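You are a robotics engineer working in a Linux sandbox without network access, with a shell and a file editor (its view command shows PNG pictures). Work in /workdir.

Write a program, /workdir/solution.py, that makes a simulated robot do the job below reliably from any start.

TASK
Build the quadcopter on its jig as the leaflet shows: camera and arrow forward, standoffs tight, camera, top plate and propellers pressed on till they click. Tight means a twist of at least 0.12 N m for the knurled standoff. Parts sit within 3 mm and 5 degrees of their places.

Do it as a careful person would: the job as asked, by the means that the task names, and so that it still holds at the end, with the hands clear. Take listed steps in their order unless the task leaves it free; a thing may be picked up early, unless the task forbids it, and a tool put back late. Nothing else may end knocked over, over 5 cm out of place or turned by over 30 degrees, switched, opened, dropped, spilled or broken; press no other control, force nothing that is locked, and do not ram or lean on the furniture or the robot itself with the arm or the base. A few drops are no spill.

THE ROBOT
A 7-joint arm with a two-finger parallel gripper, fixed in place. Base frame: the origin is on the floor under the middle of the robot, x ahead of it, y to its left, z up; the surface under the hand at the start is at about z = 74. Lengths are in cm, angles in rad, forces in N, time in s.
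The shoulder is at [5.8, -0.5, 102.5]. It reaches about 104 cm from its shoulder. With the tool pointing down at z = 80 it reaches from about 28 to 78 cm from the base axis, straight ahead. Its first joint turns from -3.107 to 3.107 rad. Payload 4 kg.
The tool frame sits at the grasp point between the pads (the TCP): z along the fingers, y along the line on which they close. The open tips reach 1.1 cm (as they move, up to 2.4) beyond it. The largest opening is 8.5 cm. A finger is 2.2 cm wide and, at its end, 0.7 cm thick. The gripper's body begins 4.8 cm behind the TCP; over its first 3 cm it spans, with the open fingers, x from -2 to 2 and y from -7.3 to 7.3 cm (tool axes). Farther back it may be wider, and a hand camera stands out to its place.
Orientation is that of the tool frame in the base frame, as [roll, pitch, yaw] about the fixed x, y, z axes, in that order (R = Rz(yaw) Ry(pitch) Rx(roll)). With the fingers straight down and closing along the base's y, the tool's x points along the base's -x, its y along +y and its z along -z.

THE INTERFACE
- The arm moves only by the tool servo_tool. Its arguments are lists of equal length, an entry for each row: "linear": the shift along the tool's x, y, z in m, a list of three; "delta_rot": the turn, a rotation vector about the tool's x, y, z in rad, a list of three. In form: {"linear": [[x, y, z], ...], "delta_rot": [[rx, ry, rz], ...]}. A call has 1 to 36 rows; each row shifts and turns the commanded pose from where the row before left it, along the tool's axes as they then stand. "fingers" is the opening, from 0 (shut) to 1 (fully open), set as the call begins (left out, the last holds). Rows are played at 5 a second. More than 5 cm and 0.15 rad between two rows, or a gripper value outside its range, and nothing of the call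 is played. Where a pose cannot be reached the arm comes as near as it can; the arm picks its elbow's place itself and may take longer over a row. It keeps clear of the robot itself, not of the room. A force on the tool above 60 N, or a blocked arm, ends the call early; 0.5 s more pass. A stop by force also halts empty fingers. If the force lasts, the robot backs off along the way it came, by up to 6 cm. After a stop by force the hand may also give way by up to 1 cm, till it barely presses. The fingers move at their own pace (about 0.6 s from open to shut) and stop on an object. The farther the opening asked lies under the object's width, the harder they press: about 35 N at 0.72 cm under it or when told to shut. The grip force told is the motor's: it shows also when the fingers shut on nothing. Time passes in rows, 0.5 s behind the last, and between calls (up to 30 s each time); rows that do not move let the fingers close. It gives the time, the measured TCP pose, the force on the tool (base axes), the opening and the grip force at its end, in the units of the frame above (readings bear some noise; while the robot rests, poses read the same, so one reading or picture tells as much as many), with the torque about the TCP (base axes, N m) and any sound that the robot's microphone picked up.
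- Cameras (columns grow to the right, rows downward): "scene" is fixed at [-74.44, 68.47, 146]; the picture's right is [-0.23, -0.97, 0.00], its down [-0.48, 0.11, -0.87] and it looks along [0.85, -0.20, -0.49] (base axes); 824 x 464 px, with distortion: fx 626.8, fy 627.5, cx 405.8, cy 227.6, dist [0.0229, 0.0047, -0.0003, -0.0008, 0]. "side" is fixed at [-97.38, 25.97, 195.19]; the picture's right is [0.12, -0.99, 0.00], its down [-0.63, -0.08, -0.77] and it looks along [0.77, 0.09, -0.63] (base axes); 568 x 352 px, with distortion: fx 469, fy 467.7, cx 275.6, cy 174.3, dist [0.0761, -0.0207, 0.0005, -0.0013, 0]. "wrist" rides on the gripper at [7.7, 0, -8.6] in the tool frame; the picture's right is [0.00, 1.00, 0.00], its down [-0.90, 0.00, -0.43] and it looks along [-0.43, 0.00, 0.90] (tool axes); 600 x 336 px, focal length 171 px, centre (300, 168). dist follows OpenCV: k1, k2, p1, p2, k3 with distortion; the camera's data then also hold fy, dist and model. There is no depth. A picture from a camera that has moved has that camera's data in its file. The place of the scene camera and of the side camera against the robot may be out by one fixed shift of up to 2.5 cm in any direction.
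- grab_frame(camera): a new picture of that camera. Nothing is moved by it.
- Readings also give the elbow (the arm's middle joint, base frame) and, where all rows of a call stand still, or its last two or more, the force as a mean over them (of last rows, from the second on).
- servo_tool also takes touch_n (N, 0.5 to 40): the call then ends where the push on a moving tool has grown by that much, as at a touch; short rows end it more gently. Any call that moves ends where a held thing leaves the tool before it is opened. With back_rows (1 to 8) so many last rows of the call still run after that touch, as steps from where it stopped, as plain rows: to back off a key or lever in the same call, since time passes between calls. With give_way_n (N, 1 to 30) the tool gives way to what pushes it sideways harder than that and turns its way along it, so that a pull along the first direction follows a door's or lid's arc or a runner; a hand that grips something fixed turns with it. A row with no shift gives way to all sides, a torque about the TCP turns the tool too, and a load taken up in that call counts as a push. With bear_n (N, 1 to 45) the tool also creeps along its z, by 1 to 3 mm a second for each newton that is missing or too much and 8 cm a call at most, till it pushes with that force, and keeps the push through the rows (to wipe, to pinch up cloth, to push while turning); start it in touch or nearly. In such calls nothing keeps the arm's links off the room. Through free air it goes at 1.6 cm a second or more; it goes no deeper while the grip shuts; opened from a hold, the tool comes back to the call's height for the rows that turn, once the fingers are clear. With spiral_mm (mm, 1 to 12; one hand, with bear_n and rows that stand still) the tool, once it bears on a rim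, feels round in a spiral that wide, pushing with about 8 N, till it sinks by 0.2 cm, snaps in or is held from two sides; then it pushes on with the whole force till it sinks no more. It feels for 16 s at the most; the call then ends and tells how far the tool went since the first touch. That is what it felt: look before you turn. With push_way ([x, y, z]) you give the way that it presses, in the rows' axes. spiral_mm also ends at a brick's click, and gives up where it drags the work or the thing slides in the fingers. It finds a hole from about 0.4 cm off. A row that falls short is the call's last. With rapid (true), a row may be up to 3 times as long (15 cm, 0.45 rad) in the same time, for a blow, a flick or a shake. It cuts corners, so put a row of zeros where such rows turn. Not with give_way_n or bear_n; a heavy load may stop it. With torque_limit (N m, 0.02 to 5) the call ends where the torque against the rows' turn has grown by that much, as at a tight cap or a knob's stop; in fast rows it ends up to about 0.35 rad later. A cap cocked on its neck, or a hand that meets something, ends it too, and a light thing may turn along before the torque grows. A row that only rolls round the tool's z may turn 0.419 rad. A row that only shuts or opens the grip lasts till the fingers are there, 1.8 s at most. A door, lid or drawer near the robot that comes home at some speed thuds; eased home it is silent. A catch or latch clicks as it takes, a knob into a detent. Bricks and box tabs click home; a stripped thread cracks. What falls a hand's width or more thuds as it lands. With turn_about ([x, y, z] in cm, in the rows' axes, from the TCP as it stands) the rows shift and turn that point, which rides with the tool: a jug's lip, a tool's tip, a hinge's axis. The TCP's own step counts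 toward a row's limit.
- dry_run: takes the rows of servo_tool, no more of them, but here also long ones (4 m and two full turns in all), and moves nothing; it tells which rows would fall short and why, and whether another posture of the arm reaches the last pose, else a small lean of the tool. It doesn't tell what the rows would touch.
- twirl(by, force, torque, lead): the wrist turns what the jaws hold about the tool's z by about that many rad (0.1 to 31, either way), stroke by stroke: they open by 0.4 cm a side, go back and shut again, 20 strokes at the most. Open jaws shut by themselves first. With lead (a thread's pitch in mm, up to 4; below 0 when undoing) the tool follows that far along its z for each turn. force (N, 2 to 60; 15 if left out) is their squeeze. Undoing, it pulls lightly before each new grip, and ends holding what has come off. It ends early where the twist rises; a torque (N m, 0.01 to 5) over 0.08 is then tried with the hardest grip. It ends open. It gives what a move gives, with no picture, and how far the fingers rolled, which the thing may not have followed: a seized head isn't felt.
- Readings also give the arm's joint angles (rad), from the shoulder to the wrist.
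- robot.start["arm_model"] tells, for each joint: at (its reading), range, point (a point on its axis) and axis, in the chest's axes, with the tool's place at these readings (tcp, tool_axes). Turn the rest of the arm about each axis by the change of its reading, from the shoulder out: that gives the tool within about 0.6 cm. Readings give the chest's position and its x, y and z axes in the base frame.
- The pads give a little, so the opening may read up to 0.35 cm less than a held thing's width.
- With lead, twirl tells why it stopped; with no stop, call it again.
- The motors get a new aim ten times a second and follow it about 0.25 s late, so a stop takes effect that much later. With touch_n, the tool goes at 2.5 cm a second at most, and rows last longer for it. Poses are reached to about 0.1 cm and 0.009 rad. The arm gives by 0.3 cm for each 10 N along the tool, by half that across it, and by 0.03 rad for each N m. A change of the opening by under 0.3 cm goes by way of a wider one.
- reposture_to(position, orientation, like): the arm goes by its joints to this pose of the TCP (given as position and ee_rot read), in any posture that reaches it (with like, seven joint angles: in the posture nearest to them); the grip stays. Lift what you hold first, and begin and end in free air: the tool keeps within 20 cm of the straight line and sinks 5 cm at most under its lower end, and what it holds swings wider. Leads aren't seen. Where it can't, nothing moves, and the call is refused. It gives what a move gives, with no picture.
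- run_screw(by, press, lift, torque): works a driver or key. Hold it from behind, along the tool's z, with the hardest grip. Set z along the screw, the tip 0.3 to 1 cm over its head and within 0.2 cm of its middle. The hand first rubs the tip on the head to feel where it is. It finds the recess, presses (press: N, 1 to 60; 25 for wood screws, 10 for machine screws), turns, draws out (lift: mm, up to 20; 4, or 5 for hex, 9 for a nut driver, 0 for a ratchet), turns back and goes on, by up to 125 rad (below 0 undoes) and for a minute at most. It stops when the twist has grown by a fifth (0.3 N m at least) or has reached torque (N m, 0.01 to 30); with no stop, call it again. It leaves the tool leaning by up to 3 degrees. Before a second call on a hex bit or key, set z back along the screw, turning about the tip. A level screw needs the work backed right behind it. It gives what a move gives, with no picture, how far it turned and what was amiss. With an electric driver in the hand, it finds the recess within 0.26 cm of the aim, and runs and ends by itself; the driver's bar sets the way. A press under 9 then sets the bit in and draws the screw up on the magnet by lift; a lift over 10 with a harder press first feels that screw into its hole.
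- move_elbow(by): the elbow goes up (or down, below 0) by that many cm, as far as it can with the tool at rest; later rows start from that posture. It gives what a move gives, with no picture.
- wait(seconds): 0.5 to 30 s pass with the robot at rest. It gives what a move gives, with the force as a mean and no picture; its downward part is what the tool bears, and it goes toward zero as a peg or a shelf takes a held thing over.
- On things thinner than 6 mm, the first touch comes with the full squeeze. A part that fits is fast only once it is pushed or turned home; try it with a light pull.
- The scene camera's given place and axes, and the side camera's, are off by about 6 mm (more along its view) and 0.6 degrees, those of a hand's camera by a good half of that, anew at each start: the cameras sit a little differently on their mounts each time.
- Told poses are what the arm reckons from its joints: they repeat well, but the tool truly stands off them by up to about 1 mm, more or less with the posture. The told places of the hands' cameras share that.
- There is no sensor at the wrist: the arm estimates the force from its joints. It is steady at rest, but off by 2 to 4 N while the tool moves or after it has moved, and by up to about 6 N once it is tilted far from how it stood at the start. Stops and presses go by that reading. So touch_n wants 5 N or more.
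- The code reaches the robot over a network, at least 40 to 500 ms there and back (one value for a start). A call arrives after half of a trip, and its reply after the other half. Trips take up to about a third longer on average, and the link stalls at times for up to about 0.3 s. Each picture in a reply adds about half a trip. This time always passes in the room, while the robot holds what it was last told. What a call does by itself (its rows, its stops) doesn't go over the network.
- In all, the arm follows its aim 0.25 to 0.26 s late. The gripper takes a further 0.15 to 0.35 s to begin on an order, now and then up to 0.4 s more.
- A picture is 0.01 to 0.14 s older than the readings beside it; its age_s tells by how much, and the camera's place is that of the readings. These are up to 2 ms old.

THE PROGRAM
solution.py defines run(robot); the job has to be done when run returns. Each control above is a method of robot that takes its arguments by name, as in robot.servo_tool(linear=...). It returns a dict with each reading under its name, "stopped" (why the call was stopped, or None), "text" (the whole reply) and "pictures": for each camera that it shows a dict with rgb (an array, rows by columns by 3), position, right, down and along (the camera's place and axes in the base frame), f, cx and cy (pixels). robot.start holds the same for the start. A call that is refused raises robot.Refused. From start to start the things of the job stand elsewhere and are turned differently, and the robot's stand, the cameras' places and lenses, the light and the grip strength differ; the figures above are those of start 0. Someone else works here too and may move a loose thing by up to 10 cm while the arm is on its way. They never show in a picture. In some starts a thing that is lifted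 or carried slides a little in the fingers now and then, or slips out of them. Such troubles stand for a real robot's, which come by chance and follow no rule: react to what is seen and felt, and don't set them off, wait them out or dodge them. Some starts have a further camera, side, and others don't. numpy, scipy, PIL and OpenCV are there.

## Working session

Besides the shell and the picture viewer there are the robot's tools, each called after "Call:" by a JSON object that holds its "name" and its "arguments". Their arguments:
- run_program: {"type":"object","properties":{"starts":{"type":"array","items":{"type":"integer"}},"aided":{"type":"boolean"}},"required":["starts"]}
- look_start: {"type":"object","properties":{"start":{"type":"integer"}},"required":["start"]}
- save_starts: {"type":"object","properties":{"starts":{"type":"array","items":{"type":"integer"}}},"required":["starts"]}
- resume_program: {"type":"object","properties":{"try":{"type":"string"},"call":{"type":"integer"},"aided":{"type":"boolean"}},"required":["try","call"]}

Start 0 reads:
time_s: 0.0
position: [54.08, 5.73, 101.59]
ee_rot: [-3.142, 0.0, -3.141]
contact_force: [0.0, 0.0, 0.0]
ft_torque: [0.0, 0.0, 0.0]
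gripper_width: 8.52
grip_force: 0.0
joint angles: [-0.412, 0.609, -0.942, 1.363, 0.489, 1.41, 2.621]
elbow: [27.4, -10.22, 137.31]
chest position: [0.0, 0.0, 102.48]
chest axes: [[1.0, 0.0, 0.0], [0.0, 1.0, 0.0], [0.0, 0.0, 1.0]]
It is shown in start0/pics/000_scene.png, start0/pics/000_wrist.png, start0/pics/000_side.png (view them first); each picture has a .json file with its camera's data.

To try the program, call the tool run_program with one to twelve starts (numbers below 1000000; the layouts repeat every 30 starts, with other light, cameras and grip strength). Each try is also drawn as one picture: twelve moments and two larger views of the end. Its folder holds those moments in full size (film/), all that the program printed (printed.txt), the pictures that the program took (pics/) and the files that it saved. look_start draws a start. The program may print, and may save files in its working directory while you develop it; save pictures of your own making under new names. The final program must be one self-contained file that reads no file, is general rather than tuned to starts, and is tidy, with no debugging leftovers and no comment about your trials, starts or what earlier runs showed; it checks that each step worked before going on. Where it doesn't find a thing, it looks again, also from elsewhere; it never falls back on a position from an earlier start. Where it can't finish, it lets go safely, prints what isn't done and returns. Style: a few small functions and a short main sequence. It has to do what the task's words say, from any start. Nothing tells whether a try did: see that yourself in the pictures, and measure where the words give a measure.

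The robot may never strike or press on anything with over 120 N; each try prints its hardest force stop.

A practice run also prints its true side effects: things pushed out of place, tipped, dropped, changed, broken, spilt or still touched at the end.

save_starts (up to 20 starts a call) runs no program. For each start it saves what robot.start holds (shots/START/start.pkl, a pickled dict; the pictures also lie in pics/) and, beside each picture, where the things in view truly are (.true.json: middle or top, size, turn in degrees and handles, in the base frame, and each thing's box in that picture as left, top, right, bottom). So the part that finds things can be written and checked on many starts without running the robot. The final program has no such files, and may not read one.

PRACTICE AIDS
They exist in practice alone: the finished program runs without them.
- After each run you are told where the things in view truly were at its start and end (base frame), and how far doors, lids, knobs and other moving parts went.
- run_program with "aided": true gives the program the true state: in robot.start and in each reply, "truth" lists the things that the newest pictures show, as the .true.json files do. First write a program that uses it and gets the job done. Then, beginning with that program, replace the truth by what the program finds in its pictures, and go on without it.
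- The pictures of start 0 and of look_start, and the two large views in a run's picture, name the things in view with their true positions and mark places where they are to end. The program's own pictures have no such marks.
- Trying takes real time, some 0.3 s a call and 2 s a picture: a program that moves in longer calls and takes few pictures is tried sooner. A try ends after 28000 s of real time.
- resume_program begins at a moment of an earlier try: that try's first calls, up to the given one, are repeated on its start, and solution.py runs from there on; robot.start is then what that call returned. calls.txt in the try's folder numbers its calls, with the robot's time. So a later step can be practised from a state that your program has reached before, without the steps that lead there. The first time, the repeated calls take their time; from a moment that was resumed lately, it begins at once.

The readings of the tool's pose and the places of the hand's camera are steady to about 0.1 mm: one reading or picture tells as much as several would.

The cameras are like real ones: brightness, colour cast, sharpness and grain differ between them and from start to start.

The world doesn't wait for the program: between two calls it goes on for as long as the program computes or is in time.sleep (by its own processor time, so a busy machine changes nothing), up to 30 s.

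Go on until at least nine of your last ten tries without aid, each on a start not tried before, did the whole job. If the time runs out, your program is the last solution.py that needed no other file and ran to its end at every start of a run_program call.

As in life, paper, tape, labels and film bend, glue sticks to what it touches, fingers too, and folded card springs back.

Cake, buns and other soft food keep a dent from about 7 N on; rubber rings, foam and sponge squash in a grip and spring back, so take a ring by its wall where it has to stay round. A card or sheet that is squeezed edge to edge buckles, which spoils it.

```bash
cd /workdir; ls -laR . | head -50; for f in start0/pics/*.json; do echo $f; cat $f; echo; done; nproc; free -g; python3 -c "import cv2, numpy, scipy; print(cv2.__version__, numpy.__version__, scipy.__version__)"
```

```text
.:
total 16
drwxr-xr-x  4 agent agent 4096 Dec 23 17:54 .
drwxr-xr-x 22 root  root  4096 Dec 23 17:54 ..
drwxr-xr-x  2 agent agent 4096 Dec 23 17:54 pics
drwxr-xr-x  3 agent agent 4096 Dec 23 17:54 start0

./pics:
total 8
drwxr-xr-x 2 agent agent 4096 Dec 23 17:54 .
drwxr-xr-x 4 agent agent 4096 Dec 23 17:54 ..

./start0:
total 12
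drwxr-xr-x 3 agent agent 4096 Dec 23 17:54 .
drwxr-xr-x 4 agent agent 4096 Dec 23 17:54 ..
drwxr-xr-x 2 agent agent 4096 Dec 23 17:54 pics

./start0/pics:
total 1172
drwxr-xr-x 2 agent agent   4096 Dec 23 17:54 .
drwxr-xr-x 3 agent agent   4096 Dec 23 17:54 ..
-rw-r--r-- 1 agent agent    276 Jan  1  1970 000_scene.json
-rw-r--r-- 1 agent agent 550695 Jan  1  1970 000_scene.png
-rw-r--r-- 1 agent agent    274 Jan  1  1970 000_side.json
-rw-r--r-- 1 agent agent 301523 Jan  1  1970 000_side.png
-rw-r--r-- 1 agent agent    193 Jan  1  1970 000_wrist.json
-rw-r--r-- 1 agent agent 320679 Jan  1  1970 000_wrist.png
start0/pics/000_scene.json
{"position": [-74.44, 68.47, 146.0], "right": [-0.2279, -0.9737, 0.0], "down": [-0.4764, 0.1115, -0.8722], "along": [0.8492, -0.1988, -0.4892], "f": 626.8, "cx": 405.8, "cy": 227.6, "fy": 627.5, "dist": [0.0229, 0.0047, -0.0003, -0.0008, 0], "model": "radial", "age_s": 0.032}
start0/pics/000_side.json
{"position": [-97.38, 25.97, 195.19], "right": [0.1226, -0.9925, 0.0], "down": [-0.63, -0.0778, -0.7726], "along": [0.7668, 0.0947, -0.6348], "f": 469.0, "cx": 275.6, "cy": 174.3, "fy": 467.7, "dist": [0.0761, -0.0207, 0.0005, -0.0013, 0], "model": "radial", "age_s": 0.044}
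start0/pics/000_wrist.json
{"position": [46.29, 5.67, 110.22], "right": [0.0015, 1.0, 0.0002], "down": [0.9026, -0.0014, 0.4306], "along": [0.4306, -0.0004, -0.9026], "f": 170.9, "cx": 300.0, "cy": 168.0, "age_s": 0.043}
2
               total        used        free      shared  buff/cache   available
Mem:               3           0           3           0           0           3
Swap:              0           0           0
4.12.0 2.3.5 1.16.1
```

View /workdir/start0/pics/000_scene.png

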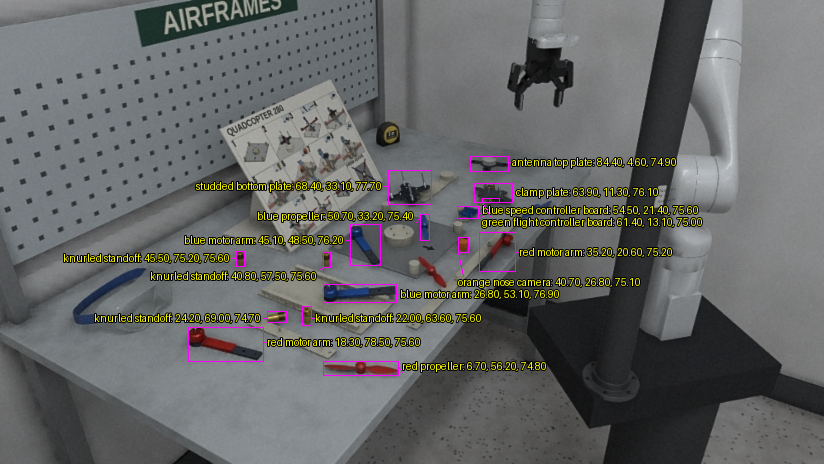

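View /workdir/start0/pics/000_wrist.png

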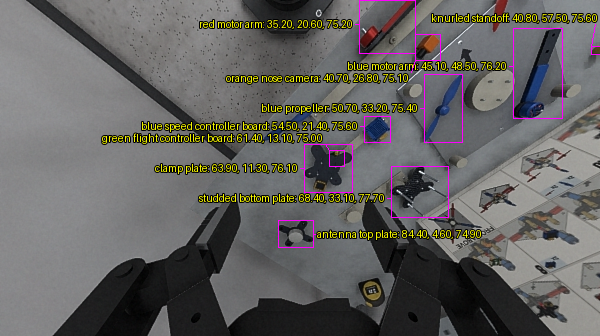

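View /workdir/start0/pics/000_side.png

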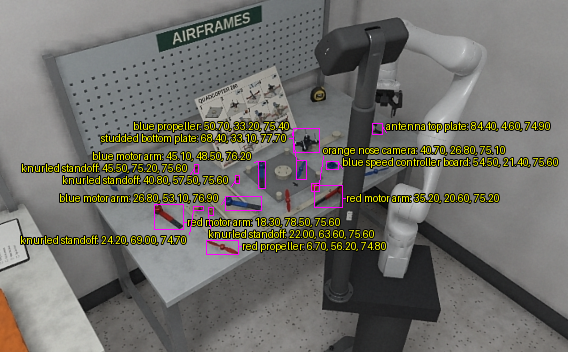

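Call:
{"name": "save_starts", "arguments": {"starts": [0,1,2,3,4,5,6,7,8,9,10,11,12,13,14,15,16,17,18,19]}}

```text
shots/0: start.pkl, pics/000_scene.true.json, pics/000_wrist.true.json, pics/000_side.true.json
shots/1: start.pkl, pics/000_scene.true.json, pics/000_wrist.true.json, pics/000_side.true.json
shots/2: start.pkl, pics/000_scene.true.json, pics/000_wrist.true.json, pics/000_side.true.json
shots/3: start.pkl, pics/000_scene.true.json, pics/000_wrist.true.json, pics/000_side.true.json
shots/4: start.pkl, pics/000_scene.true.json, pics/000_wrist.true.json, pics/000_side.true.json
shots/5: start.pkl, pics/000_scene.true.json, pics/000_wrist.true.json, pics/000_side.true.json
shots/6: start.pkl, pics/000_scene.true.json, pics/000_wrist.true.json, pics/000_side.true.json
shots/7: start.pkl, pics/000_scene.true.json, pics/000_wrist.true.json, pics/000_side.true.json
shots/8: start.pkl, pics/000_scene.true.json, pics/000_wrist.true.json, pics/000_side.true.json
shots/9: start.pkl, pics/000_scene.true.json, pics/000_wrist.true.json, pics/000_side.true.json
shots/10: start.pkl, pics/000_scene.true.json, pics/000_wrist.true.json, pics/000_side.true.json
shots/11: start.pkl, pics/000_scene.true.json, pics/000_wrist.true.json, pics/000_side.true.json
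shots/12: start.pkl, pics/000_scene.true.json, pics/000_wrist.true.json, pics/000_side.true.json
shots/13: start.pkl, pics/000_scene.true.json, pics/000_wrist.true.json, pics/000_side.true.json
shots/14: start.pkl, pics/000_scene.true.json, pics/000_wrist.true.json, pics/000_side.true.json
shots/15: start.pkl, pics/000_scene.true.json, pics/000_wrist.true.json, pics/000_side.true.json
shots/16: start.pkl, pics/000_scene.true.json, pics/000_wrist.true.json, pics/000_side.true.json
shots/17: start.pkl, pics/000_scene.true.json, pics/000_wrist.true.json, pics/000_side.true.json
shots/18: start.pkl, pics/000_scene.true.json, pics/000_wrist.true.json, pics/000_side.true.json
shots/19: start.pkl, pics/000_scene.true.json, pics/000_wrist.true.json, pics/000_side.true.json
```

Call:
{"name": "save_starts", "arguments": {"starts": [20,21,22,23,24,25,26,27,28,29]}}

```text
shots/20: start.pkl, pics/000_scene.true.json, pics/000_wrist.true.json, pics/000_side.true.json
shots/21: start.pkl, pics/000_scene.true.json, pics/000_wrist.true.json, pics/000_side.true.json
shots/22: start.pkl, pics/000_scene.true.json, pics/000_wrist.true.json, pics/000_side.true.json
shots/23: start.pkl, pics/000_scene.true.json, pics/000_wrist.true.json, pics/000_side.true.json
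shots/24: start.pkl, pics/000_scene.true.json, pics/000_wrist.true.json, pics/000_side.true.json
shots/25: start.pkl, pics/000_scene.true.json, pics/000_wrist.true.json, pics/000_side.true.json
shots/26: start.pkl, pics/000_scene.true.json, pics/000_wrist.true.json, pics/000_side.true.json
shots/27: start.pkl, pics/000_scene.true.json, pics/000_wrist.true.json, pics/000_side.true.json
shots/28: start.pkl, pics/000_scene.true.json, pics/000_wrist.true.json, pics/000_side.true.json
shots/29: start.pkl, pics/000_scene.true.json, pics/000_wrist.true.json, pics/000_side.true.json
```

```bash
cd /workdir; ls -R shots/0; cat shots/0/pics/000_scene.true.json; echo; python3 -c "
import pickle
d=pickle.load(open('shots/0/start.pkl','rb'))
for k,v in d.items():
    if k=='pictures':
        for c,p in v.items(): print(c,{a:(b if a!='rgb' else b.shape) for a,b in p.items()})
    else: print(k,v)
"; pip list 2>/dev/null
```

```text
shots/0:
pics
start.pkl

shots/0/pics:
000_scene.json
000_scene.png
000_scene.true.json
000_side.json
000_side.png
000_side.true.json
000_wrist.json
000_wrist.png
000_wrist.true.json
{"time_s": 0.0, "things": [{"name": "studded bottom plate", "centre": [68.4, 33.1, 77.7], "size": [9.0, 9.0, 4.9], "yaw": -45.0, "tilt": 13, "foot_top_z": [73.9, 81.5], "box": [388, 170, 431, 204]}, {"name": "red motor arm", "centre": [35.2, 20.6, 75.2], "size": [14.3, 3.2, 3.2], "yaw": -43.0, "tilt": 96, "foot_top_z": [73.0, 77.3], "box": [479, 232, 515, 271]}, {"name": "blue motor arm", "centre": [26.8, 53.1, 76.9], "size": [14.3, 3.2, 3.2], "yaw": 77.0, "tilt": 10, "foot_top_z": [74.4, 79.4], "box": [323, 284, 396, 302]}, {"name": "red motor arm", "centre": [18.3, 78.5, 75.6], "size": [14.3, 3.2, 3.2], "yaw": 56.0, "tilt": 0, "foot_top_z": [74.0, 77.2], "box": [188, 327,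 263, 361]}, {"name": "blue motor arm", "centre": [45.1, 48.5, 76.2], "size": [14.3, 3.2, 3.2], "yaw": 10.0, "tilt": 0, "foot_top_z": [74.6, 77.8], "box": [350, 224, 380, 265]}, {"name": "clamp plate", "centre": [63.9, 11.3, 76.1], "size": [9.0, 11.5, 2.2], "yaw": 77.0, "tilt": 12, "foot_top_z": [73.5, 78.7], "box": [474, 183, 512, 202]}, {"name": "blue speed controller board", "centre": [54.5, 21.4, 75.6], "size": [3.7, 4.5, 0.8], "yaw": -45.0, "tilt": 0, "foot_top_z": [75.2, 76.0], "box": [457, 206, 478, 218]}, {"name": "green flight controller board", "centre": [61.4, 13.1, 75.0], "size": [3.7, 3.7, 0.8], "yaw": -59.0, "tilt": 18, "foot_top_z": [74.0, 76.0], "box": [482, 198, 499, 202]}, {"name": "knurled standoff", "centre": [22.0, 63.6, 75.6], "size": [1.6, 1.6, 3.2], "yaw": 86.0, "tilt": 0, "foot_top_z": [74.0, 77.2], "box": [302, 306, 311, 325]}, {"name": "knurled standoff", "centre": [45.5, 75.2, 75.6], "size": [1.6, 1.6, 3.2], "yaw": -13.0, "tilt": 0, "foot_top_z": [74.0, 77.2], "box": [236, 251, 244, 266]}, {"name": "knurled standoff", "centre": [40.8, 57.5, 75.6], "size": [1.6, 1.6, 3.2], "yaw": 144.0, "tilt": 0, "foot_top_z": [74.0, 77.2], "box": [323, 252, 330, 267]}, {"name": "knurled standoff", "centre": [24.2, 69.0, 74.7], "size": [1.6, 1.6, 3.2], "yaw": 1.0, "tilt": 90, "foot_top_z": [73.7, 75.8], "box": [267, 311, 286, 322]}, {"name": "orange nose camera", "centre": [40.7, 26.8, 75.1], "size": [1.9, 3.1, 2.2], "yaw": 58.0, "tilt": 0, "foot_top_z": [74.0, 76.2], "box": [458, 237, 468, 252]}, {"name": "antenna top plate", "centre": [84.4, 4.6, 74.9], "size": [8.6, 8.6, 1.8], "yaw": 16.0, "tilt": 0, "foot_top_z": [74.0, 75.7], "box": [470, 156, 508, 171]}, {"name": "red propeller", "centre": [6.7, 56.2, 74.8], "size": [12.7, 1.8, 1.7], "yaw": 70.0, "tilt":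 0, "foot_top_z": [74.0, 75.7], "box": [323, 361, 398, 375]}, {"name": "blue propeller", "centre": [50.7, 33.2, 75.4], "size": [12.7, 1.8, 1.7], "yaw": -11.0, "tilt": 0, "foot_top_z": [74.6, 76.3], "box": [420, 214, 429, 240]}]}
stopped None
text time_s: 0.0
position: [54.08, 5.73, 101.59]
ee_rot: [-3.142, 0.0, -3.141]
contact_force: [0.0, 0.0, 0.0]
ft_torque: [0.0, 0.0, 0.0]
gripper_width: 8.52
grip_force: 0.0
joint angles: [-0.412, 0.609, -0.942, 1.363, 0.489, 1.41, 2.621]
elbow: [27.4, -10.22, 137.31]
chest position: [0.0, 0.0, 102.48]
chest axes: [[1.0, 0.0, 0.0], [0.0, 1.0, 0.0], [0.0, 0.0, 1.0]]
time_s 0.0
position [54.08, 5.73, 101.59]
ee_rot [-3.142, 0.0, -3.141]
contact_force [0.0, 0.0, 0.0]
ft_torque [0.0, 0.0, 0.0]
gripper_width 8.52
grip_force 0.0
joint angles [-0.412, 0.609, -0.942, 1.363, 0.489, 1.41, 2.621]
elbow [27.4, -10.22, 137.31]
chest position [0.0, 0.0, 102.48]
chest axes [[1.0, 0.0, 0.0], [0.0, 1.0, 0.0], [0.0, 0.0, 1.0]]
scene {'position': array([-74.44,  68.47, 146.  ]), 'right': array([-0.2279, -0.9737,  0.    ]), 'down': array([-0.4764,  0.1115, -0.8722]), 'along': array([ 0.8492, -0.1988, -0.4892]), 'f': 626.8, 'cx': 405.8, 'cy': 227.6, 'fy': 627.5, 'dist': array([ 0.0229,  0.0047, -0.0003, -0.0008,  0.    ]), 'model': 'radial', 'age_s': 0.032, 'rgb': (464, 824, 3)}
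wrist {'position': array([ 46.29,   5.67, 110.22]), 'right': array([1.5e-03, 1.0e+00, 2.0e-04]), 'down': array([ 0.9026, -0.0014,  0.4306]), 'along': array([ 4.306e-01, -4.000e-04, -9.026e-01]), 'f': 170.9, 'cx': 300.0, 'cy': 168.0, 'age_s': 0.043, 'rgb': (336, 600, 3)}
side {'position': array([-97.38,  25.97, 195.19]), 'right': array([ 0.1226, -0.9925,  0.    ]), 'down': array([-0.63  , -0.0778, -0.7726]), 'along': array([ 0.7668,  0.0947, -0.6348]), 'f': 469.0, 'cx': 275.6, 'cy': 174.3, 'fy': 467.7, 'dist': array([ 0.0761, -0.0207,  0.0005, -0.0013,  0.    ]), 'model': 'radial', 'age_s': 0.044, 'rgb': (352, 568, 3)}
arm_model {'at': [-0.4119, 0.60912, -0.943, 1.36345, 0.48887, 1.40935, 2.62166], 'range': [[-3.05433, 3.05433], [-2.19911, 2.19911], [-3.05433, 3.05433], [0.03491, 2.53073], [-3.05433, 3.05433], [-2.04204, 2.04204], [-3.05433, 3.05433]], 'point': [[6.0, 0.0, -12.84], [5.78, -0.49, 0.0], [16.56, -5.9, 17.25], [27.35, -10.2, 34.8], [44.98, 0.52, 31.76], [54.05, 5.72, 30.07], [54.05, 5.73, 13.32]], 'axis': [[0.0, 0.0, 1.0], [0.4004, 0.9163, 0.0], [-0.5243, 0.2291, -0.8201], [-0.373, 0.804, 0.4631], [-0.8571, -0.4897, 0.1601], [-0.4962, 0.8682, -0.0005], [-0.0008, 0.0002, 1.0]], 'slides': [False, False, False, False, False, False, False], 'tcp': [54.06, 5.73, -0.88], 'tool_axes': [[-1.0, 0.0007, -0.0008], [0.0007, 1.0, -0.0002], [0.0008, -0.0002, -1.0]]}
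```

View /tmp/s0.png

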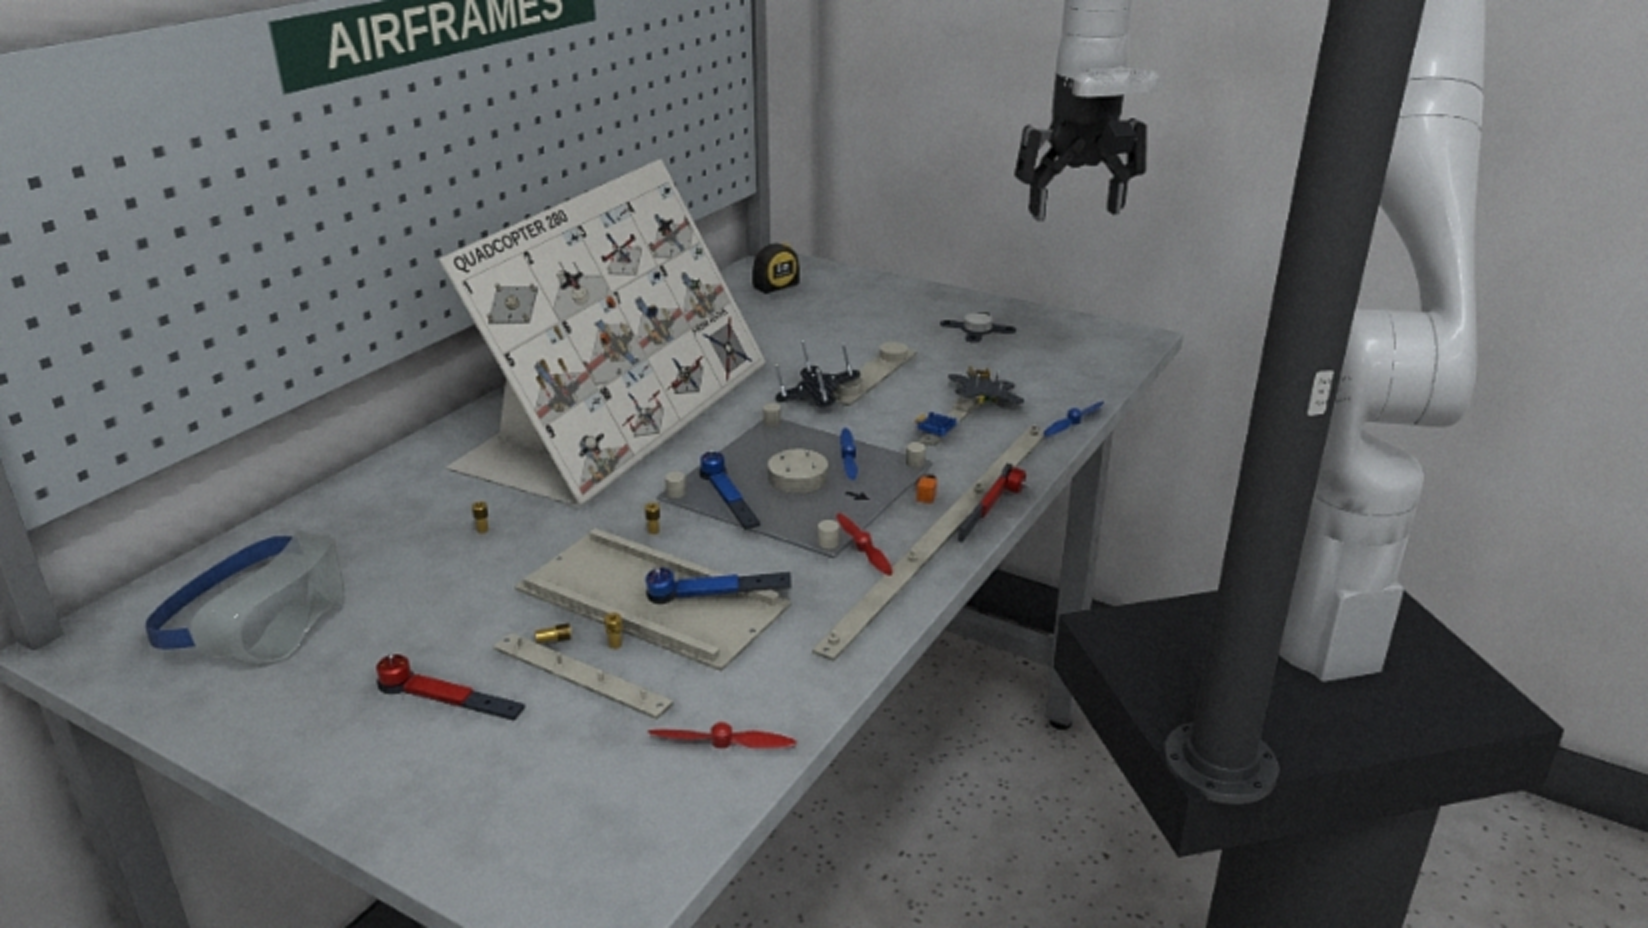

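View /tmp/s1.png

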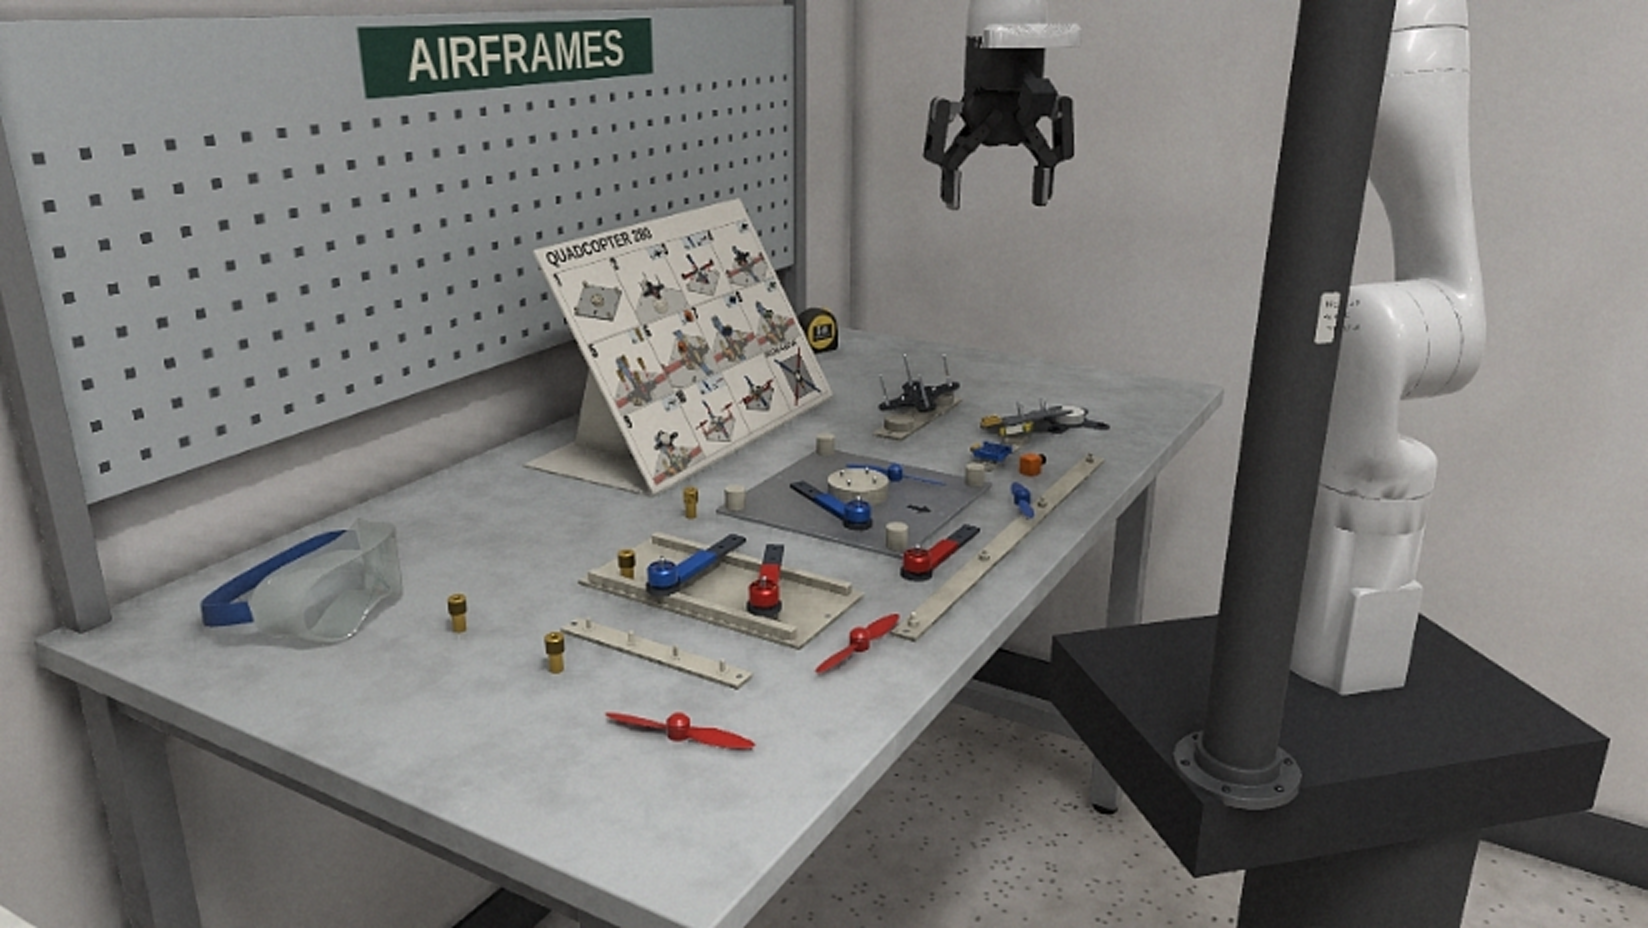

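```bash
cd /workdir; python3 -c "
import cv2, numpy as np
for k in range(5):
    ims=[]
    for s in range(k*6,k*6+6):
        im=cv2.imread(f'shots/{s}/pics/000_scene.png')
        im=cv2.resize(im[100:430,120:660],None,fx=1.7,fy=1.7,interpolation=cv2.INTER_CUBIC)
        cv2.putText(im,str(s),(10,30),0,1,(0,255,255),2)
        ims.append(im)
    cv2.imwrite(f'/tmp/m{k}.png',np.vstack([np.hstack(ims[i:i+2]) for i in (0,2,4)]))
"
python3 - <<'E'
import json,glob,collections
for s in range(30):
    T={}
    for c in ('scene','side','wrist'):
        try: d=json.load(open(f'/workdir/shots/{s}/pics/000_{c}.true.json'))
        except Exception as e: continue
        for t in d['things']: T[(t['name'],tuple(t['centre']))]=t
    print(s,len(T),'; '.join(f"{t['name'].split()[0][:4]}{t['name'].split()[1][:4]} {t['centre'][0]:.0f},{t['centre'][1]:.0f},{t['centre'][2]:.1f} t{t.get('tilt')}" for k,t in sorted(T.items())))
E
```

```text
0 16 antetop 84,5,74.9 t0; bluemoto 27,53,76.9 t10; bluemoto 45,48,76.2 t0; blueprop 51,33,75.4 t0; bluespee 54,21,75.6 t0; clamplat 64,11,76.1 t12; greeflig 61,13,75.0 t18; knurstan 22,64,75.6 t0; knurstan 24,69,74.7 t90; knurstan 41,58,75.6 t0; knurstan 46,75,75.6 t0; orannose 41,27,75.1 t0; redmoto 18,78,75.6 t0; redmoto 35,21,75.2 t96; redprop 7,56,74.8 t0; studbott 68,33,77.7 t13
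1 16 antetop 70,-5,74.9 t0; bluemoto 35,50,77.1 t0; bluemoto 48,34,76.2 t0; blueprop 45,12,74.9 t5; bluespee 58,11,75.6 t0; clamplat 69,2,76.6 t18; greeflig 64,5,75.9 t20; knurstan 21,65,75.6 t0; knurstan 30,73,75.6 t0; knurstan 35,57,76.1 t0; knurstan 50,48,75.6 t0; orannose 54,7,75.1 t0; redmoto 30,44,77.1 t0; redmoto 35,25,75.6 t0; redprop 9,56,74.8 t0; studbott 80,13,77.9 t15
2 16 antetop 75,13,74.9 t0; bluemoto 47,42,76.2 t0; bluemoto 51,53,76.2 t0; blueprop 43,28,75.3 t9; bluespee 54,28,75.6 t0; clamplat 53,18,76.3 t14; greeflig 60,23,75.6 t0; knurstan 7,62,75.6 t0; knurstan 28,52,75.6 t0; knurstan 34,69,76.1 t0; knurstan 42,52,76.2 t0; orannose 61,30,75.1 t0; redmoto 10,73,75.9 t3; redmoto 27,78,76.7 t7; redprop 13,57,74.9 t1; studbott 82,23,76.8 t4
3 16 antetop 74,-6,74.9 t0; bluemoto 21,71,75.6 t0; bluemoto 39,70,75.6 t0; blueprop 47,14,75.9 t0; bluespee 61,14,75.6 t0; clamplat 79,8,75.4 t3; greeflig 66,8,75.6 t0; knurstan 18,48,75.6 t0; knurstan 24,42,75.6 t0; knurstan 32,61,75.6 t0; knurstan 47,46,75.6 t0; orannose 92,13,75.1 t0; redmoto 44,33,76.2 t0; redmoto 57,29,76.2 t0; redprop 12,57,74.8 t0; studbott 68,15,77.6 t14
4 16 antetop 51,-61,74.9 t0; bluemoto 50,-20,76.2 t0; bluemoto 58,12,77.1 t0; blueprop 33,-23,75.9 t0; bluespee 44,-33,76.1 t18; clamplat 45,-65,75.3 t2; greeflig 52,-35,74.4 t0; knurstan 37,11,75.6 t0; knurstan 46,32,75.6 t0; knurstan 54,27,75.6 t0; knurstan 73,17,75.6 t0; orannose 37,-50,75.1 t0; redmoto 38,24,75.6 t0; redmoto 52,-10,76.2 t0; redprop 38,-8,74.8 t0; studbott 40,-32,77.7 t18
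5 16 antetop 66,0,74.9 t0; bluemoto 30,61,77.3 t14; bluemoto 37,67,77.1 t9; blueprop 41,14,74.8 t0; bluespee 59,18,75.6 t0; clamplat 70,10,75.8 t7; greeflig 66,10,74.8 t13; knurstan 11,47,75.6 t0; knurstan 11,60,75.6 t0; knurstan 20,48,75.6 t0; knurstan 46,58,75.6 t0; orannose 44,24,75.1 t0; redmoto 28,50,77.1 t0; redmoto 42,48,75.6 t0; redprop 30,38,74.8 t0; studbott 79,23,77.4 t11
6 16 antetop 74,-9,74.9 t0; bluemoto 38,66,76.9 t7; bluemoto 58,42,76.2 t0; blueprop 47,11,74.8 t0; bluespee 57,17,75.6 t0; clamplat 70,-7,76.2 t14; greeflig 63,12,75.6 t0; knurstan 10,54,75.6 t0; knurstan 24,77,75.6 t0; knurstan 29,36,75.6 t0; knurstan 48,60,75.6 t0; orannose 58,5,75.1 t0; redmoto 33,55,76.1 t0; redmoto 45,35,76.2 t0; redprop 22,47,75.2 t10; studbott 84,6,76.4 t0
7 16 antetop 64,5,74.9 t0; bluemoto 15,84,75.6 t0; bluemoto 30,71,77.1 t0; blueprop 33,50,75.4 t0; bluespee 47,28,75.8 t9; clamplat 50,50,75.7 t0; greeflig 60,24,74.4 t0; knurstan 1,62,75.6 t0; knurstan 16,38,75.6 t0; knurstan 31,78,75.6 t0; knurstan 36,76,75.6 t0; orannose 54,14,75.1 t0; redmoto 22,60,77.3 t14; redmoto 28,65,77.3 t14; redprop 9,60,74.8 t0; studbott 47,33,77.7 t15
8 16 antetop 41,-35,74.9 t0; bluemoto 44,27,77.2 t9; bluemoto 67,32,75.8 t9; blueprop 34,10,75.3 t0; bluespee 43,-13,75.6 t0; clamplat 43,-35,76.6 t18; greeflig 44,-21,75.6 t0; knurstan 35,38,75.6 t0; knurstan 37,24,75.6 t0; knurstan 44,51,75.6 t0; knurstan 54,31,76.1 t0; orannose 69,-28,75.1 t0; redmoto 44,8,76.2 t0; redmoto 58,53,75.6 t0; redprop 40,42,74.8 t0; studbott 53,-12,76.7 t3
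9 16 antetop 72,2,74.9 t0; bluemoto 35,59,77.1 t0; bluemoto 53,38,76.2 t0; blueprop 37,17,75.4 t0; bluespee 54,14,75.6 t0; clamplat 85,13,75.4 t3; greeflig 60,9,75.6 t0; knurstan 16,73,75.6 t0; knurstan 27,33,75.6 t0; knurstan 29,42,75.6 t0; knurstan 41,69,75.6 t0; orannose 65,-7,75.1 t0; redmoto 25,73,75.6 t0; redmoto 27,54,76.9 t7; redprop 6,59,74.8 t0; studbott 63,16,76.7 t3
10 16 antetop 84,5,74.9 t0; bluemoto 29,52,77.1 t0; bluemoto 34,56,77.1 t0; blueprop 34,18,75.3 t0; bluespee 54,14,75.6 t0; clamplat 57,9,77.2 t0; greeflig 60,9,75.6 t0; knurstan 5,46,75.6 t0; knurstan 22,30,76.1 t0; knurstan 26,34,75.6 t0; knurstan 38,46,75.6 t0; orannose 83,33,75.1 t0; redmoto 11,63,75.6 t0; redmoto 48,26,76.2 t0; redprop 50,38,75.4 t0; studbott 66,-6,76.4 t0
11 16 antetop 59,6,74.9 t0; bluemoto 22,80,75.6 t0; bluemoto 35,64,77.1 t0; blueprop 58,30,74.9 t5; bluespee 54,22,75.6 t0; clamplat 68,-3,75.1 t0; greeflig 60,16,75.6 t0; knurstan 13,53,75.6 t0; knurstan 29,82,75.6 t0; knurstan 38,78,75.6 t0; knurstan 43,58,75.6 t0; orannose 67,36,75.1 t0; redmoto 8,72,75.6 t0; redmoto 30,47,75.8 t9; redprop 40,44,75.4 t0; studbott 56,20,78.5 t0
12 16 antetop 65,2,74.9 t0; bluemoto 23,77,75.6 t0; bluemoto 40,40,76.2 t0; blueprop 49,6,75.6 t24; bluespee 51,18,75.6 t0; clamplat 75,23,76.0 t10; greeflig 57,21,74.4 t0; knurstan 2,50,75.6 t0; knurstan 17,30,75.6 t0; knurstan 23,58,76.1 t0; knurstan 35,75,75.6 t0; orannose 55,-2,75.1 t0; redmoto 34,60,77.0 t7; redmoto 43,28,76.2 t0; redprop 13,40,75.9 t0; studbott 61,4,77.5 t14
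13 16 antetop 43,-33,74.9 t0; bluemoto 48,8,76.2 t0; bluemoto 63,27,76.7 t5; blueprop 59,-4,75.4 t0; bluespee 44,-18,75.6 t0; clamplat 42,-46,75.1 t0; greeflig 44,-24,75.5 t19; knurstan 31,32,75.6 t0; knurstan 53,7,76.2 t0; knurstan 54,16,75.6 t0; knurstan 73,33,75.6 t0; orannose 38,-22,75.1 t0; redmoto 39,26,76.0 t3; redmoto 45,41,76.7 t9; redprop 35,28,74.8 t0; studbott 36,-32,76.6 t2
14 16 antetop 63,-45,74.9 t0; bluemoto 50,18,75.2 t96; bluemoto 52,-13,75.8 t11; blueprop 33,3,75.3 t0; bluespee 44,-18,75.6 t0; clamplat 62,-32,76.3 t14; greeflig 44,-26,75.6 t0; knurstan 34,45,75.6 t0; knurstan 43,50,75.6 t0; knurstan 63,38,75.6 t0; knurstan 70,40,75.6 t0; orannose 49,-42,75.1 t0; redmoto 44,29,76.1 t0; redmoto 52,6,76.2 t0; redprop 31,12,75.1 t25; studbott 48,-22,76.7 t3
15 16 antetop 88,11,74.9 t0; bluemoto 28,59,77.1 t0; bluemoto 33,34,76.2 t1; blueprop 42,19,75.3 t0; bluespee 54,21,75.6 t0; clamplat 74,26,75.6 t5; greeflig 64,18,74.4 t0; knurstan 18,38,75.6 t0; knurstan 28,72,75.6 t0; knurstan 33,50,75.6 t0; knurstan 38,54,75.6 t0; orannose 66,37,75.1 t0; redmoto 17,74,75.9 t2; redmoto 21,48,75.6 t0; redprop 10,50,74.8 t0; studbott 67,6,76.4 t0
16 16 antetop 86,13,74.9 t0; bluemoto 39,65,76.9 t9; bluemoto 53,49,76.2 t0; blueprop 44,19,74.9 t1; bluespee 58,25,75.6 t0; clamplat 75,7,75.1 t0; greeflig 70,18,74.4 t0; knurstan 31,58,76.1 t0; knurstan 32,79,75.6 t0; knurstan 44,55,75.6 t0; knurstan 52,61,75.6 t0; orannose 67,39,75.1 t0; redmoto 16,72,75.6 t0; redmoto 28,52,77.1 t8; redprop 19,61,74.8 t0; studbott 56,27,78.2 t13
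17 16 antetop 68,1,74.9 t0; bluemoto 27,58,77.1 t0; bluemoto 47,51,76.2 t0; blueprop 52,33,75.4 t0; bluespee 54,20,75.6 t0; clamplat 70,30,76.7 t15; greeflig 60,15,75.8 t18; knurstan 11,69,75.6 t0; knurstan 12,54,75.6 t0; knurstan 34,79,75.6 t0; knurstan 51,60,75.6 t0; orannose 56,2,75.1 t0; redmoto 19,78,75.6 t0; redmoto 39,47,76.2 t0; redprop 27,43,74.9 t2; studbott 65,13,77.4 t14
18 16 antetop 68,1,74.9 t0; bluemoto 15,40,76.0 t4; bluemoto 38,42,76.0 t5; blueprop 46,15,74.9 t2; bluespee 54,15,75.6 t0; clamplat 67,4,76.9 t7; greeflig 60,8,75.7 t16; knurstan 7,57,75.6 t0; knurstan 18,74,75.6 t0; knurstan 26,35,75.6 t0; knurstan 32,75,75.6 t0; orannose 87,3,75.1 t0; redmoto 22,60,77.2 t1; redmoto 23,45,77.1 t0; redprop 50,29,75.4 t0; studbott 61,23,76.8 t3
19 16 antetop 75,-36,74.9 t0; bluemoto 56,21,77.1 t0; bluemoto 57,37,75.8 t12; blueprop 33,-13,75.9 t0; bluespee 44,-23,75.8 t47; clamplat 64,-34,75.4 t3; greeflig 43,-30,75.6 t0; knurstan 31,32,75.6 t0; knurstan 43,11,75.6 t0; knurstan 58,49,75.6 t0; knurstan 66,13,75.6 t0; orannose 63,-23,75.1 t0; redmoto 42,23,76.1 t0; redmoto 56,-8,76.2 t0; redprop 42,-3,75.4 t0; studbott 48,-26,76.7 t3
20 16 antetop 89,34,74.9 t0; bluemoto 31,74,75.6 t0; bluemoto 37,52,77.0 t14; blueprop 41,26,74.8 t0; bluespee 58,18,75.6 t0; clamplat 78,7,75.1 t0; greeflig 70,15,74.4 t0; knurstan 20,40,76.1 t0; knurstan 23,71,75.6 t0; knurstan 24,45,75.6 t0; knurstan 47,46,76.2 t0; orannose 67,1,75.1 t0; redmoto 11,63,75.6 t0; redmoto 57,43,76.2 t0; redprop 43,37,75.4 t0; studbott 65,29,77.0 t1
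21 16 antetop 75,2,74.9 t0; bluemoto 48,44,76.2 t0; bluemoto 59,38,76.2 t0; blueprop 41,22,75.3 t3; bluespee 58,18,75.7 t10; clamplat 76,4,76.6 t18; greeflig 69,14,74.4 t0; knurstan 24,74,75.6 t0; knurstan 31,45,75.6 t0; knurstan 34,70,75.6 t0; knurstan 36,45,75.6 t0; orannose 60,8,75.1 t0; redmoto 31,33,75.9 t3; redmoto 39,60,76.8 t9; redprop 12,49,74.8 t0; studbott 62,24,77.4 t10
22 16 antetop 61,15,74.9 t0; bluemoto 14,77,76.4 t6; bluemoto 25,43,76.2 t0; blueprop 28,30,75.0 t13; bluespee 44,25,75.6 t0; clamplat 62,1,75.1 t0; greeflig 49,32,74.4 t0; knurstan -5,66,75.6 t0; knurstan 16,60,76.1 t0; knurstan 25,53,75.6 t0; knurstan 29,78,75.6 t0; orannose 78,21,75.1 t0; redmoto 2,68,76.1 t4; redmoto 37,36,76.2 t0; redprop -3,58,74.8 t0; studbott 39,52,77.0 t0
23 16 antetop 71,1,74.9 t0; bluemoto 34,65,77.1 t0; bluemoto 44,65,76.9 t11; blueprop 53,37,75.4 t0; bluespee 58,25,75.6 t0; clamplat 87,27,75.4 t4; greeflig 68,26,74.4 t0; knurstan 14,51,75.6 t0; knurstan 34,82,75.6 t0; knurstan 51,48,76.2 t0; knurstan 57,50,76.2 t0; orannose 72,13,75.1 t0; redmoto 28,48,76.8 t8; redmoto 31,60,77.1 t0; redprop 43,40,75.4 t0; studbott 58,8,76.7 t3
24 16 antetop 57,-41,74.9 t0; bluemoto 60,29,77.1 t0; bluemoto 63,6,76.2 t0; blueprop 41,13,74.9 t90; bluespee 49,-13,75.6 t0; clamplat 71,-25,75.3 t3; greeflig 48,-22,75.8 t16; knurstan 38,47,75.6 t0; knurstan 39,39,75.6 t0; knurstan 52,50,75.6 t0; knurstan 67,34,76.1 t0; orannose 34,-25,75.1 t0; redmoto 49,30,77.1 t0; redmoto 64,53,75.6 t0; redprop 38,29,75.9 t0; studbott 49,-24,77.9 t16
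25 16 antetop 64,9,74.9 t0; bluemoto 34,38,76.2 t0; bluemoto 45,46,76.2 t0; blueprop 44,30,75.4 t0; bluespee 47,21,75.6 t0; clamplat 70,24,76.5 t13; greeflig 58,18,74.4 t0; knurstan -0,51,75.6 t0; knurstan 16,80,75.6 t0; knurstan 20,44,75.6 t0; knurstan 28,78,75.6 t0; orannose 61,39,75.1 t0; redmoto 13,45,75.8 t11; redmoto 27,72,76.1 t0; redprop 5,75,74.8 t0; studbott 57,-4,76.4 t0
26 16 antetop 68,1,74.9 t0; bluemoto 25,80,75.6 t0; bluemoto 46,50,76.2 t0; blueprop 66,33,75.1 t17; bluespee 54,21,75.6 t0; clamplat 81,12,75.4 t3; greeflig 57,9,74.4 t0; knurstan 9,73,75.6 t0; knurstan 13,58,75.6 t0; knurstan 22,69,76.1 t0; knurstan 43,78,75.6 t0; orannose 48,19,75.1 t0; redmoto 23,53,77.1 t0; redmoto 27,58,77.1 t0; redprop 14,46,74.9 t90; studbott 62,6,77.0 t3
27 16 antetop 60,10,74.9 t0; bluemoto 20,69,77.0 t7; bluemoto 48,46,76.2 t0; blueprop 19,35,74.8 t0; bluespee 48,28,75.6 t0; clamplat 73,33,75.4 t3; greeflig 52,34,74.4 t0; knurstan -2,65,75.6 t0; knurstan -0,60,75.6 t0; knurstan 4,54,75.6 t0; knurstan 9,84,75.6 t0; orannose 53,6,75.1 t0; redmoto 26,81,76.7 t9; redmoto 38,62,76.1 t5; redprop 30,47,75.4 t0; studbott 64,1,76.6 t1
28 16 antetop 66,-2,74.9 t0; bluemoto 32,60,76.8 t8; bluemoto 51,45,76.2 t12; blueprop 28,38,74.9 t1; bluespee 54,14,75.6 t0; clamplat 65,-1,76.8 t17; greeflig 58,10,75.4 t14; knurstan 18,51,75.6 t0; knurstan 24,80,75.6 t0; knurstan 35,71,75.6 t0; knurstan 40,77,75.6 t0; orannose 49,-0,75.1 t0; redmoto 6,52,75.6 t0; redmoto 27,50,77.1 t0; redprop 17,37,75.9 t0; studbott 64,18,76.7 t4
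29 16 antetop 70,-5,74.9 t0; bluemoto 14,63,75.6 t0; bluemoto 34,70,75.6 t0; blueprop 50,29,75.4 t0; bluespee 54,14,75.6 t0; clamplat 54,0,76.1 t12; greeflig 64,12,74.4 t0; knurstan 0,52,75.6 t0; knurstan 20,42,75.6 t0; knurstan 23,34,75.6 t0; knurstan 26,37,75.6 t0; orannose 37,12,75.1 t0; redmoto 27,48,77.1 t0; redmoto 45,48,76.2 t0; redprop 37,38,75.4 t0; studbott 68,21,78.2 t0
```

View /tmp/m0.png

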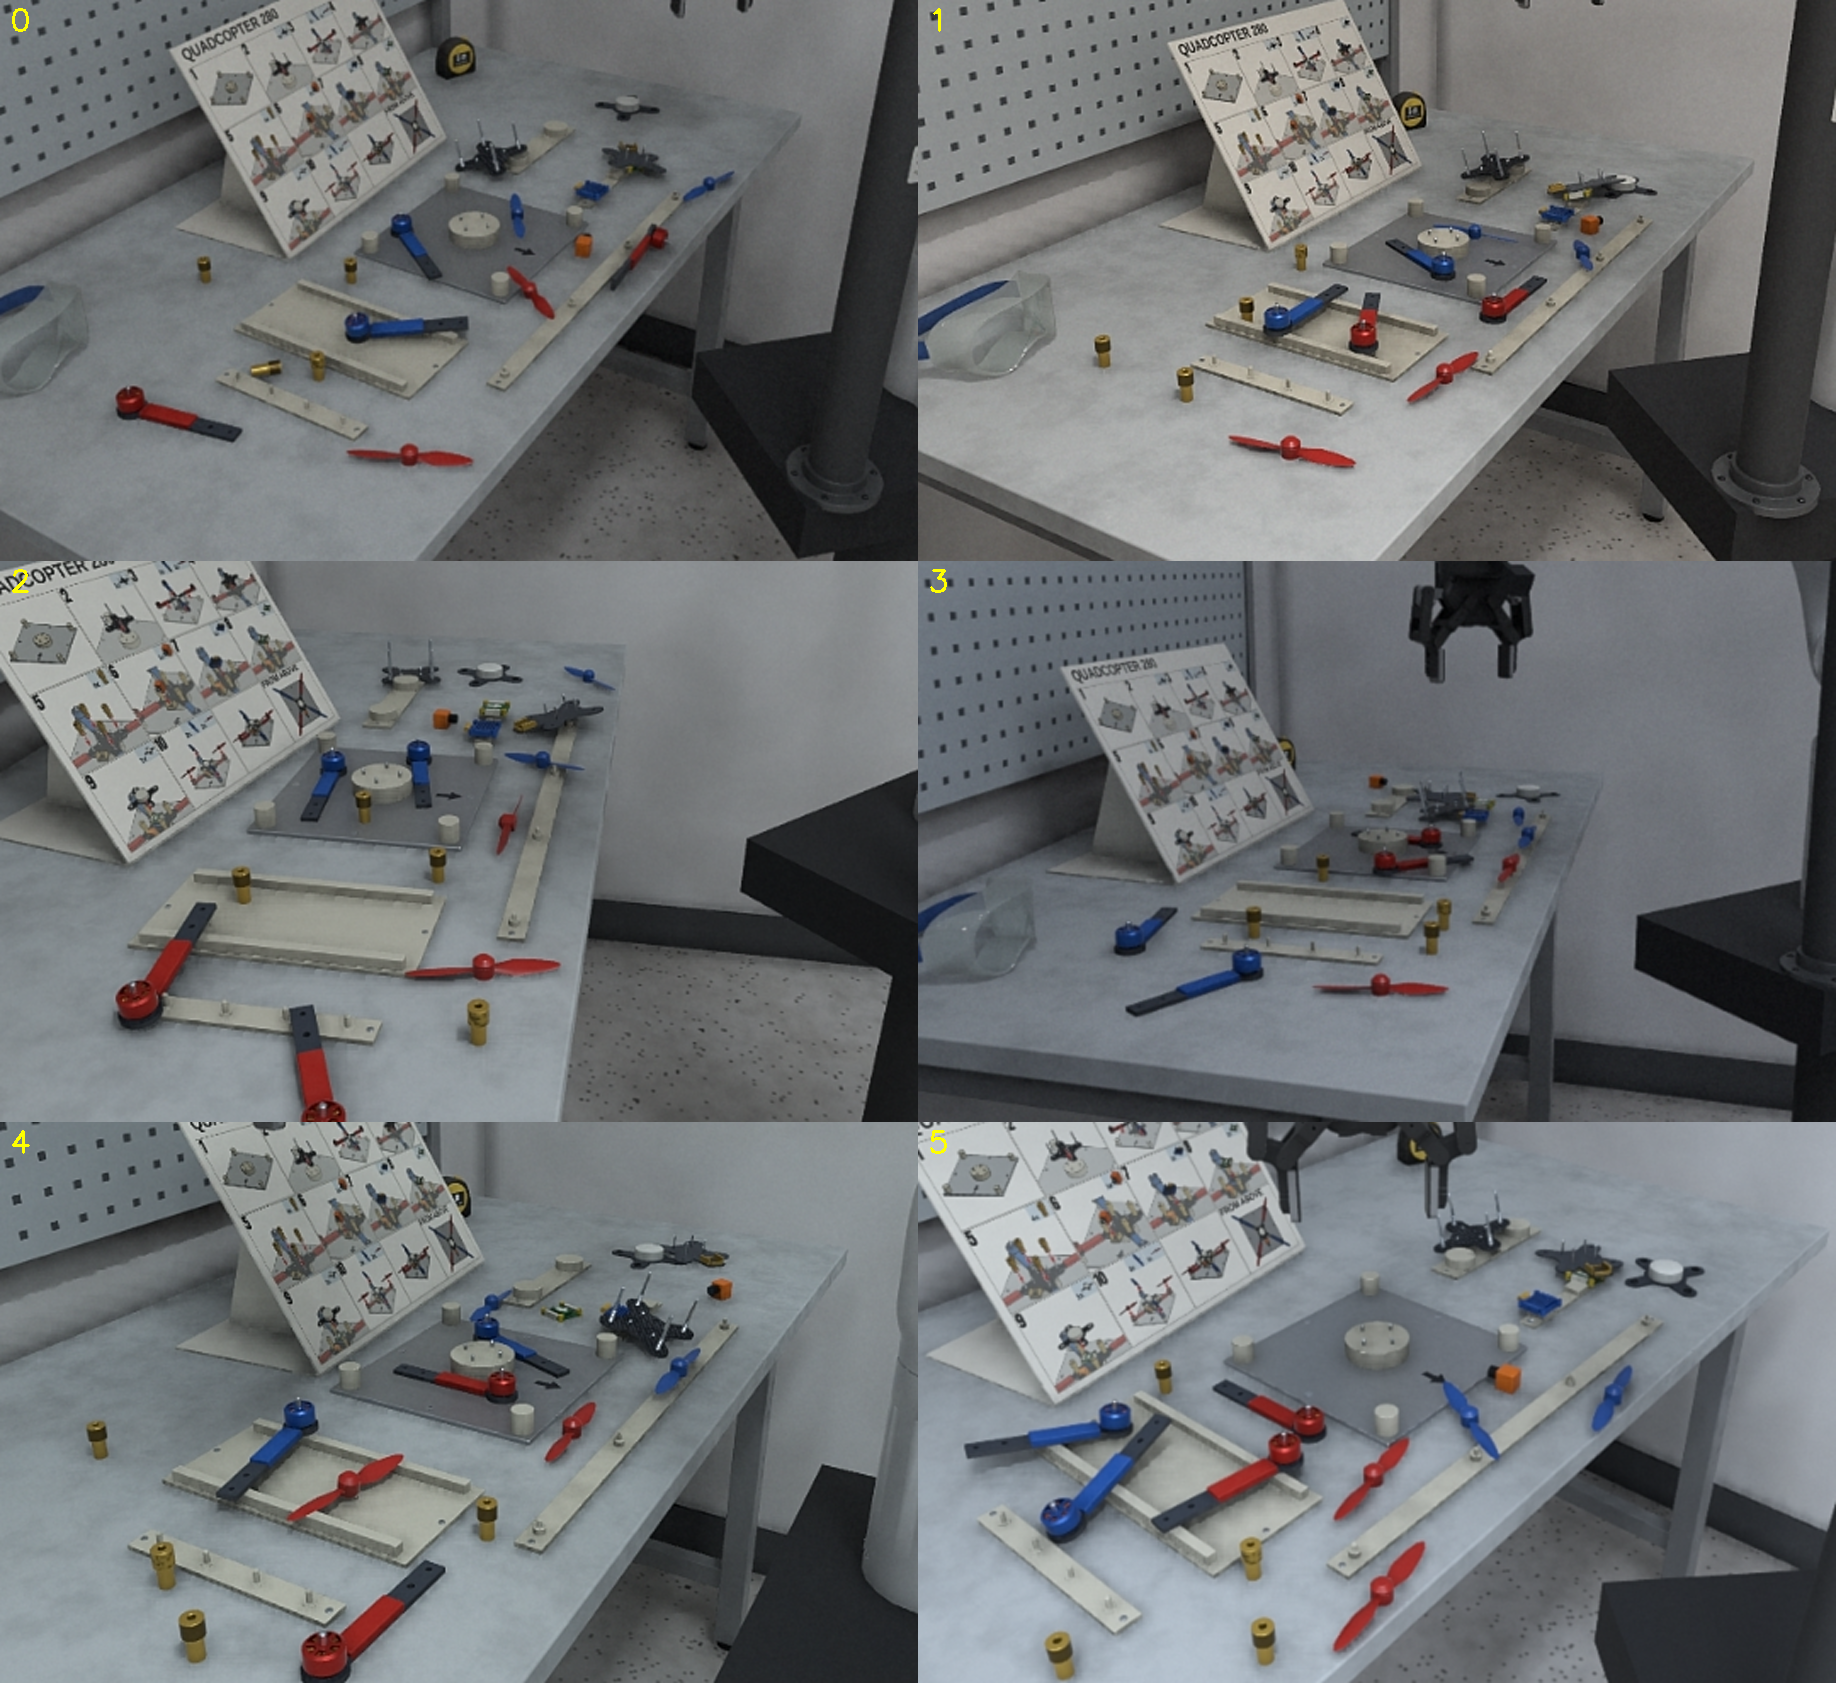

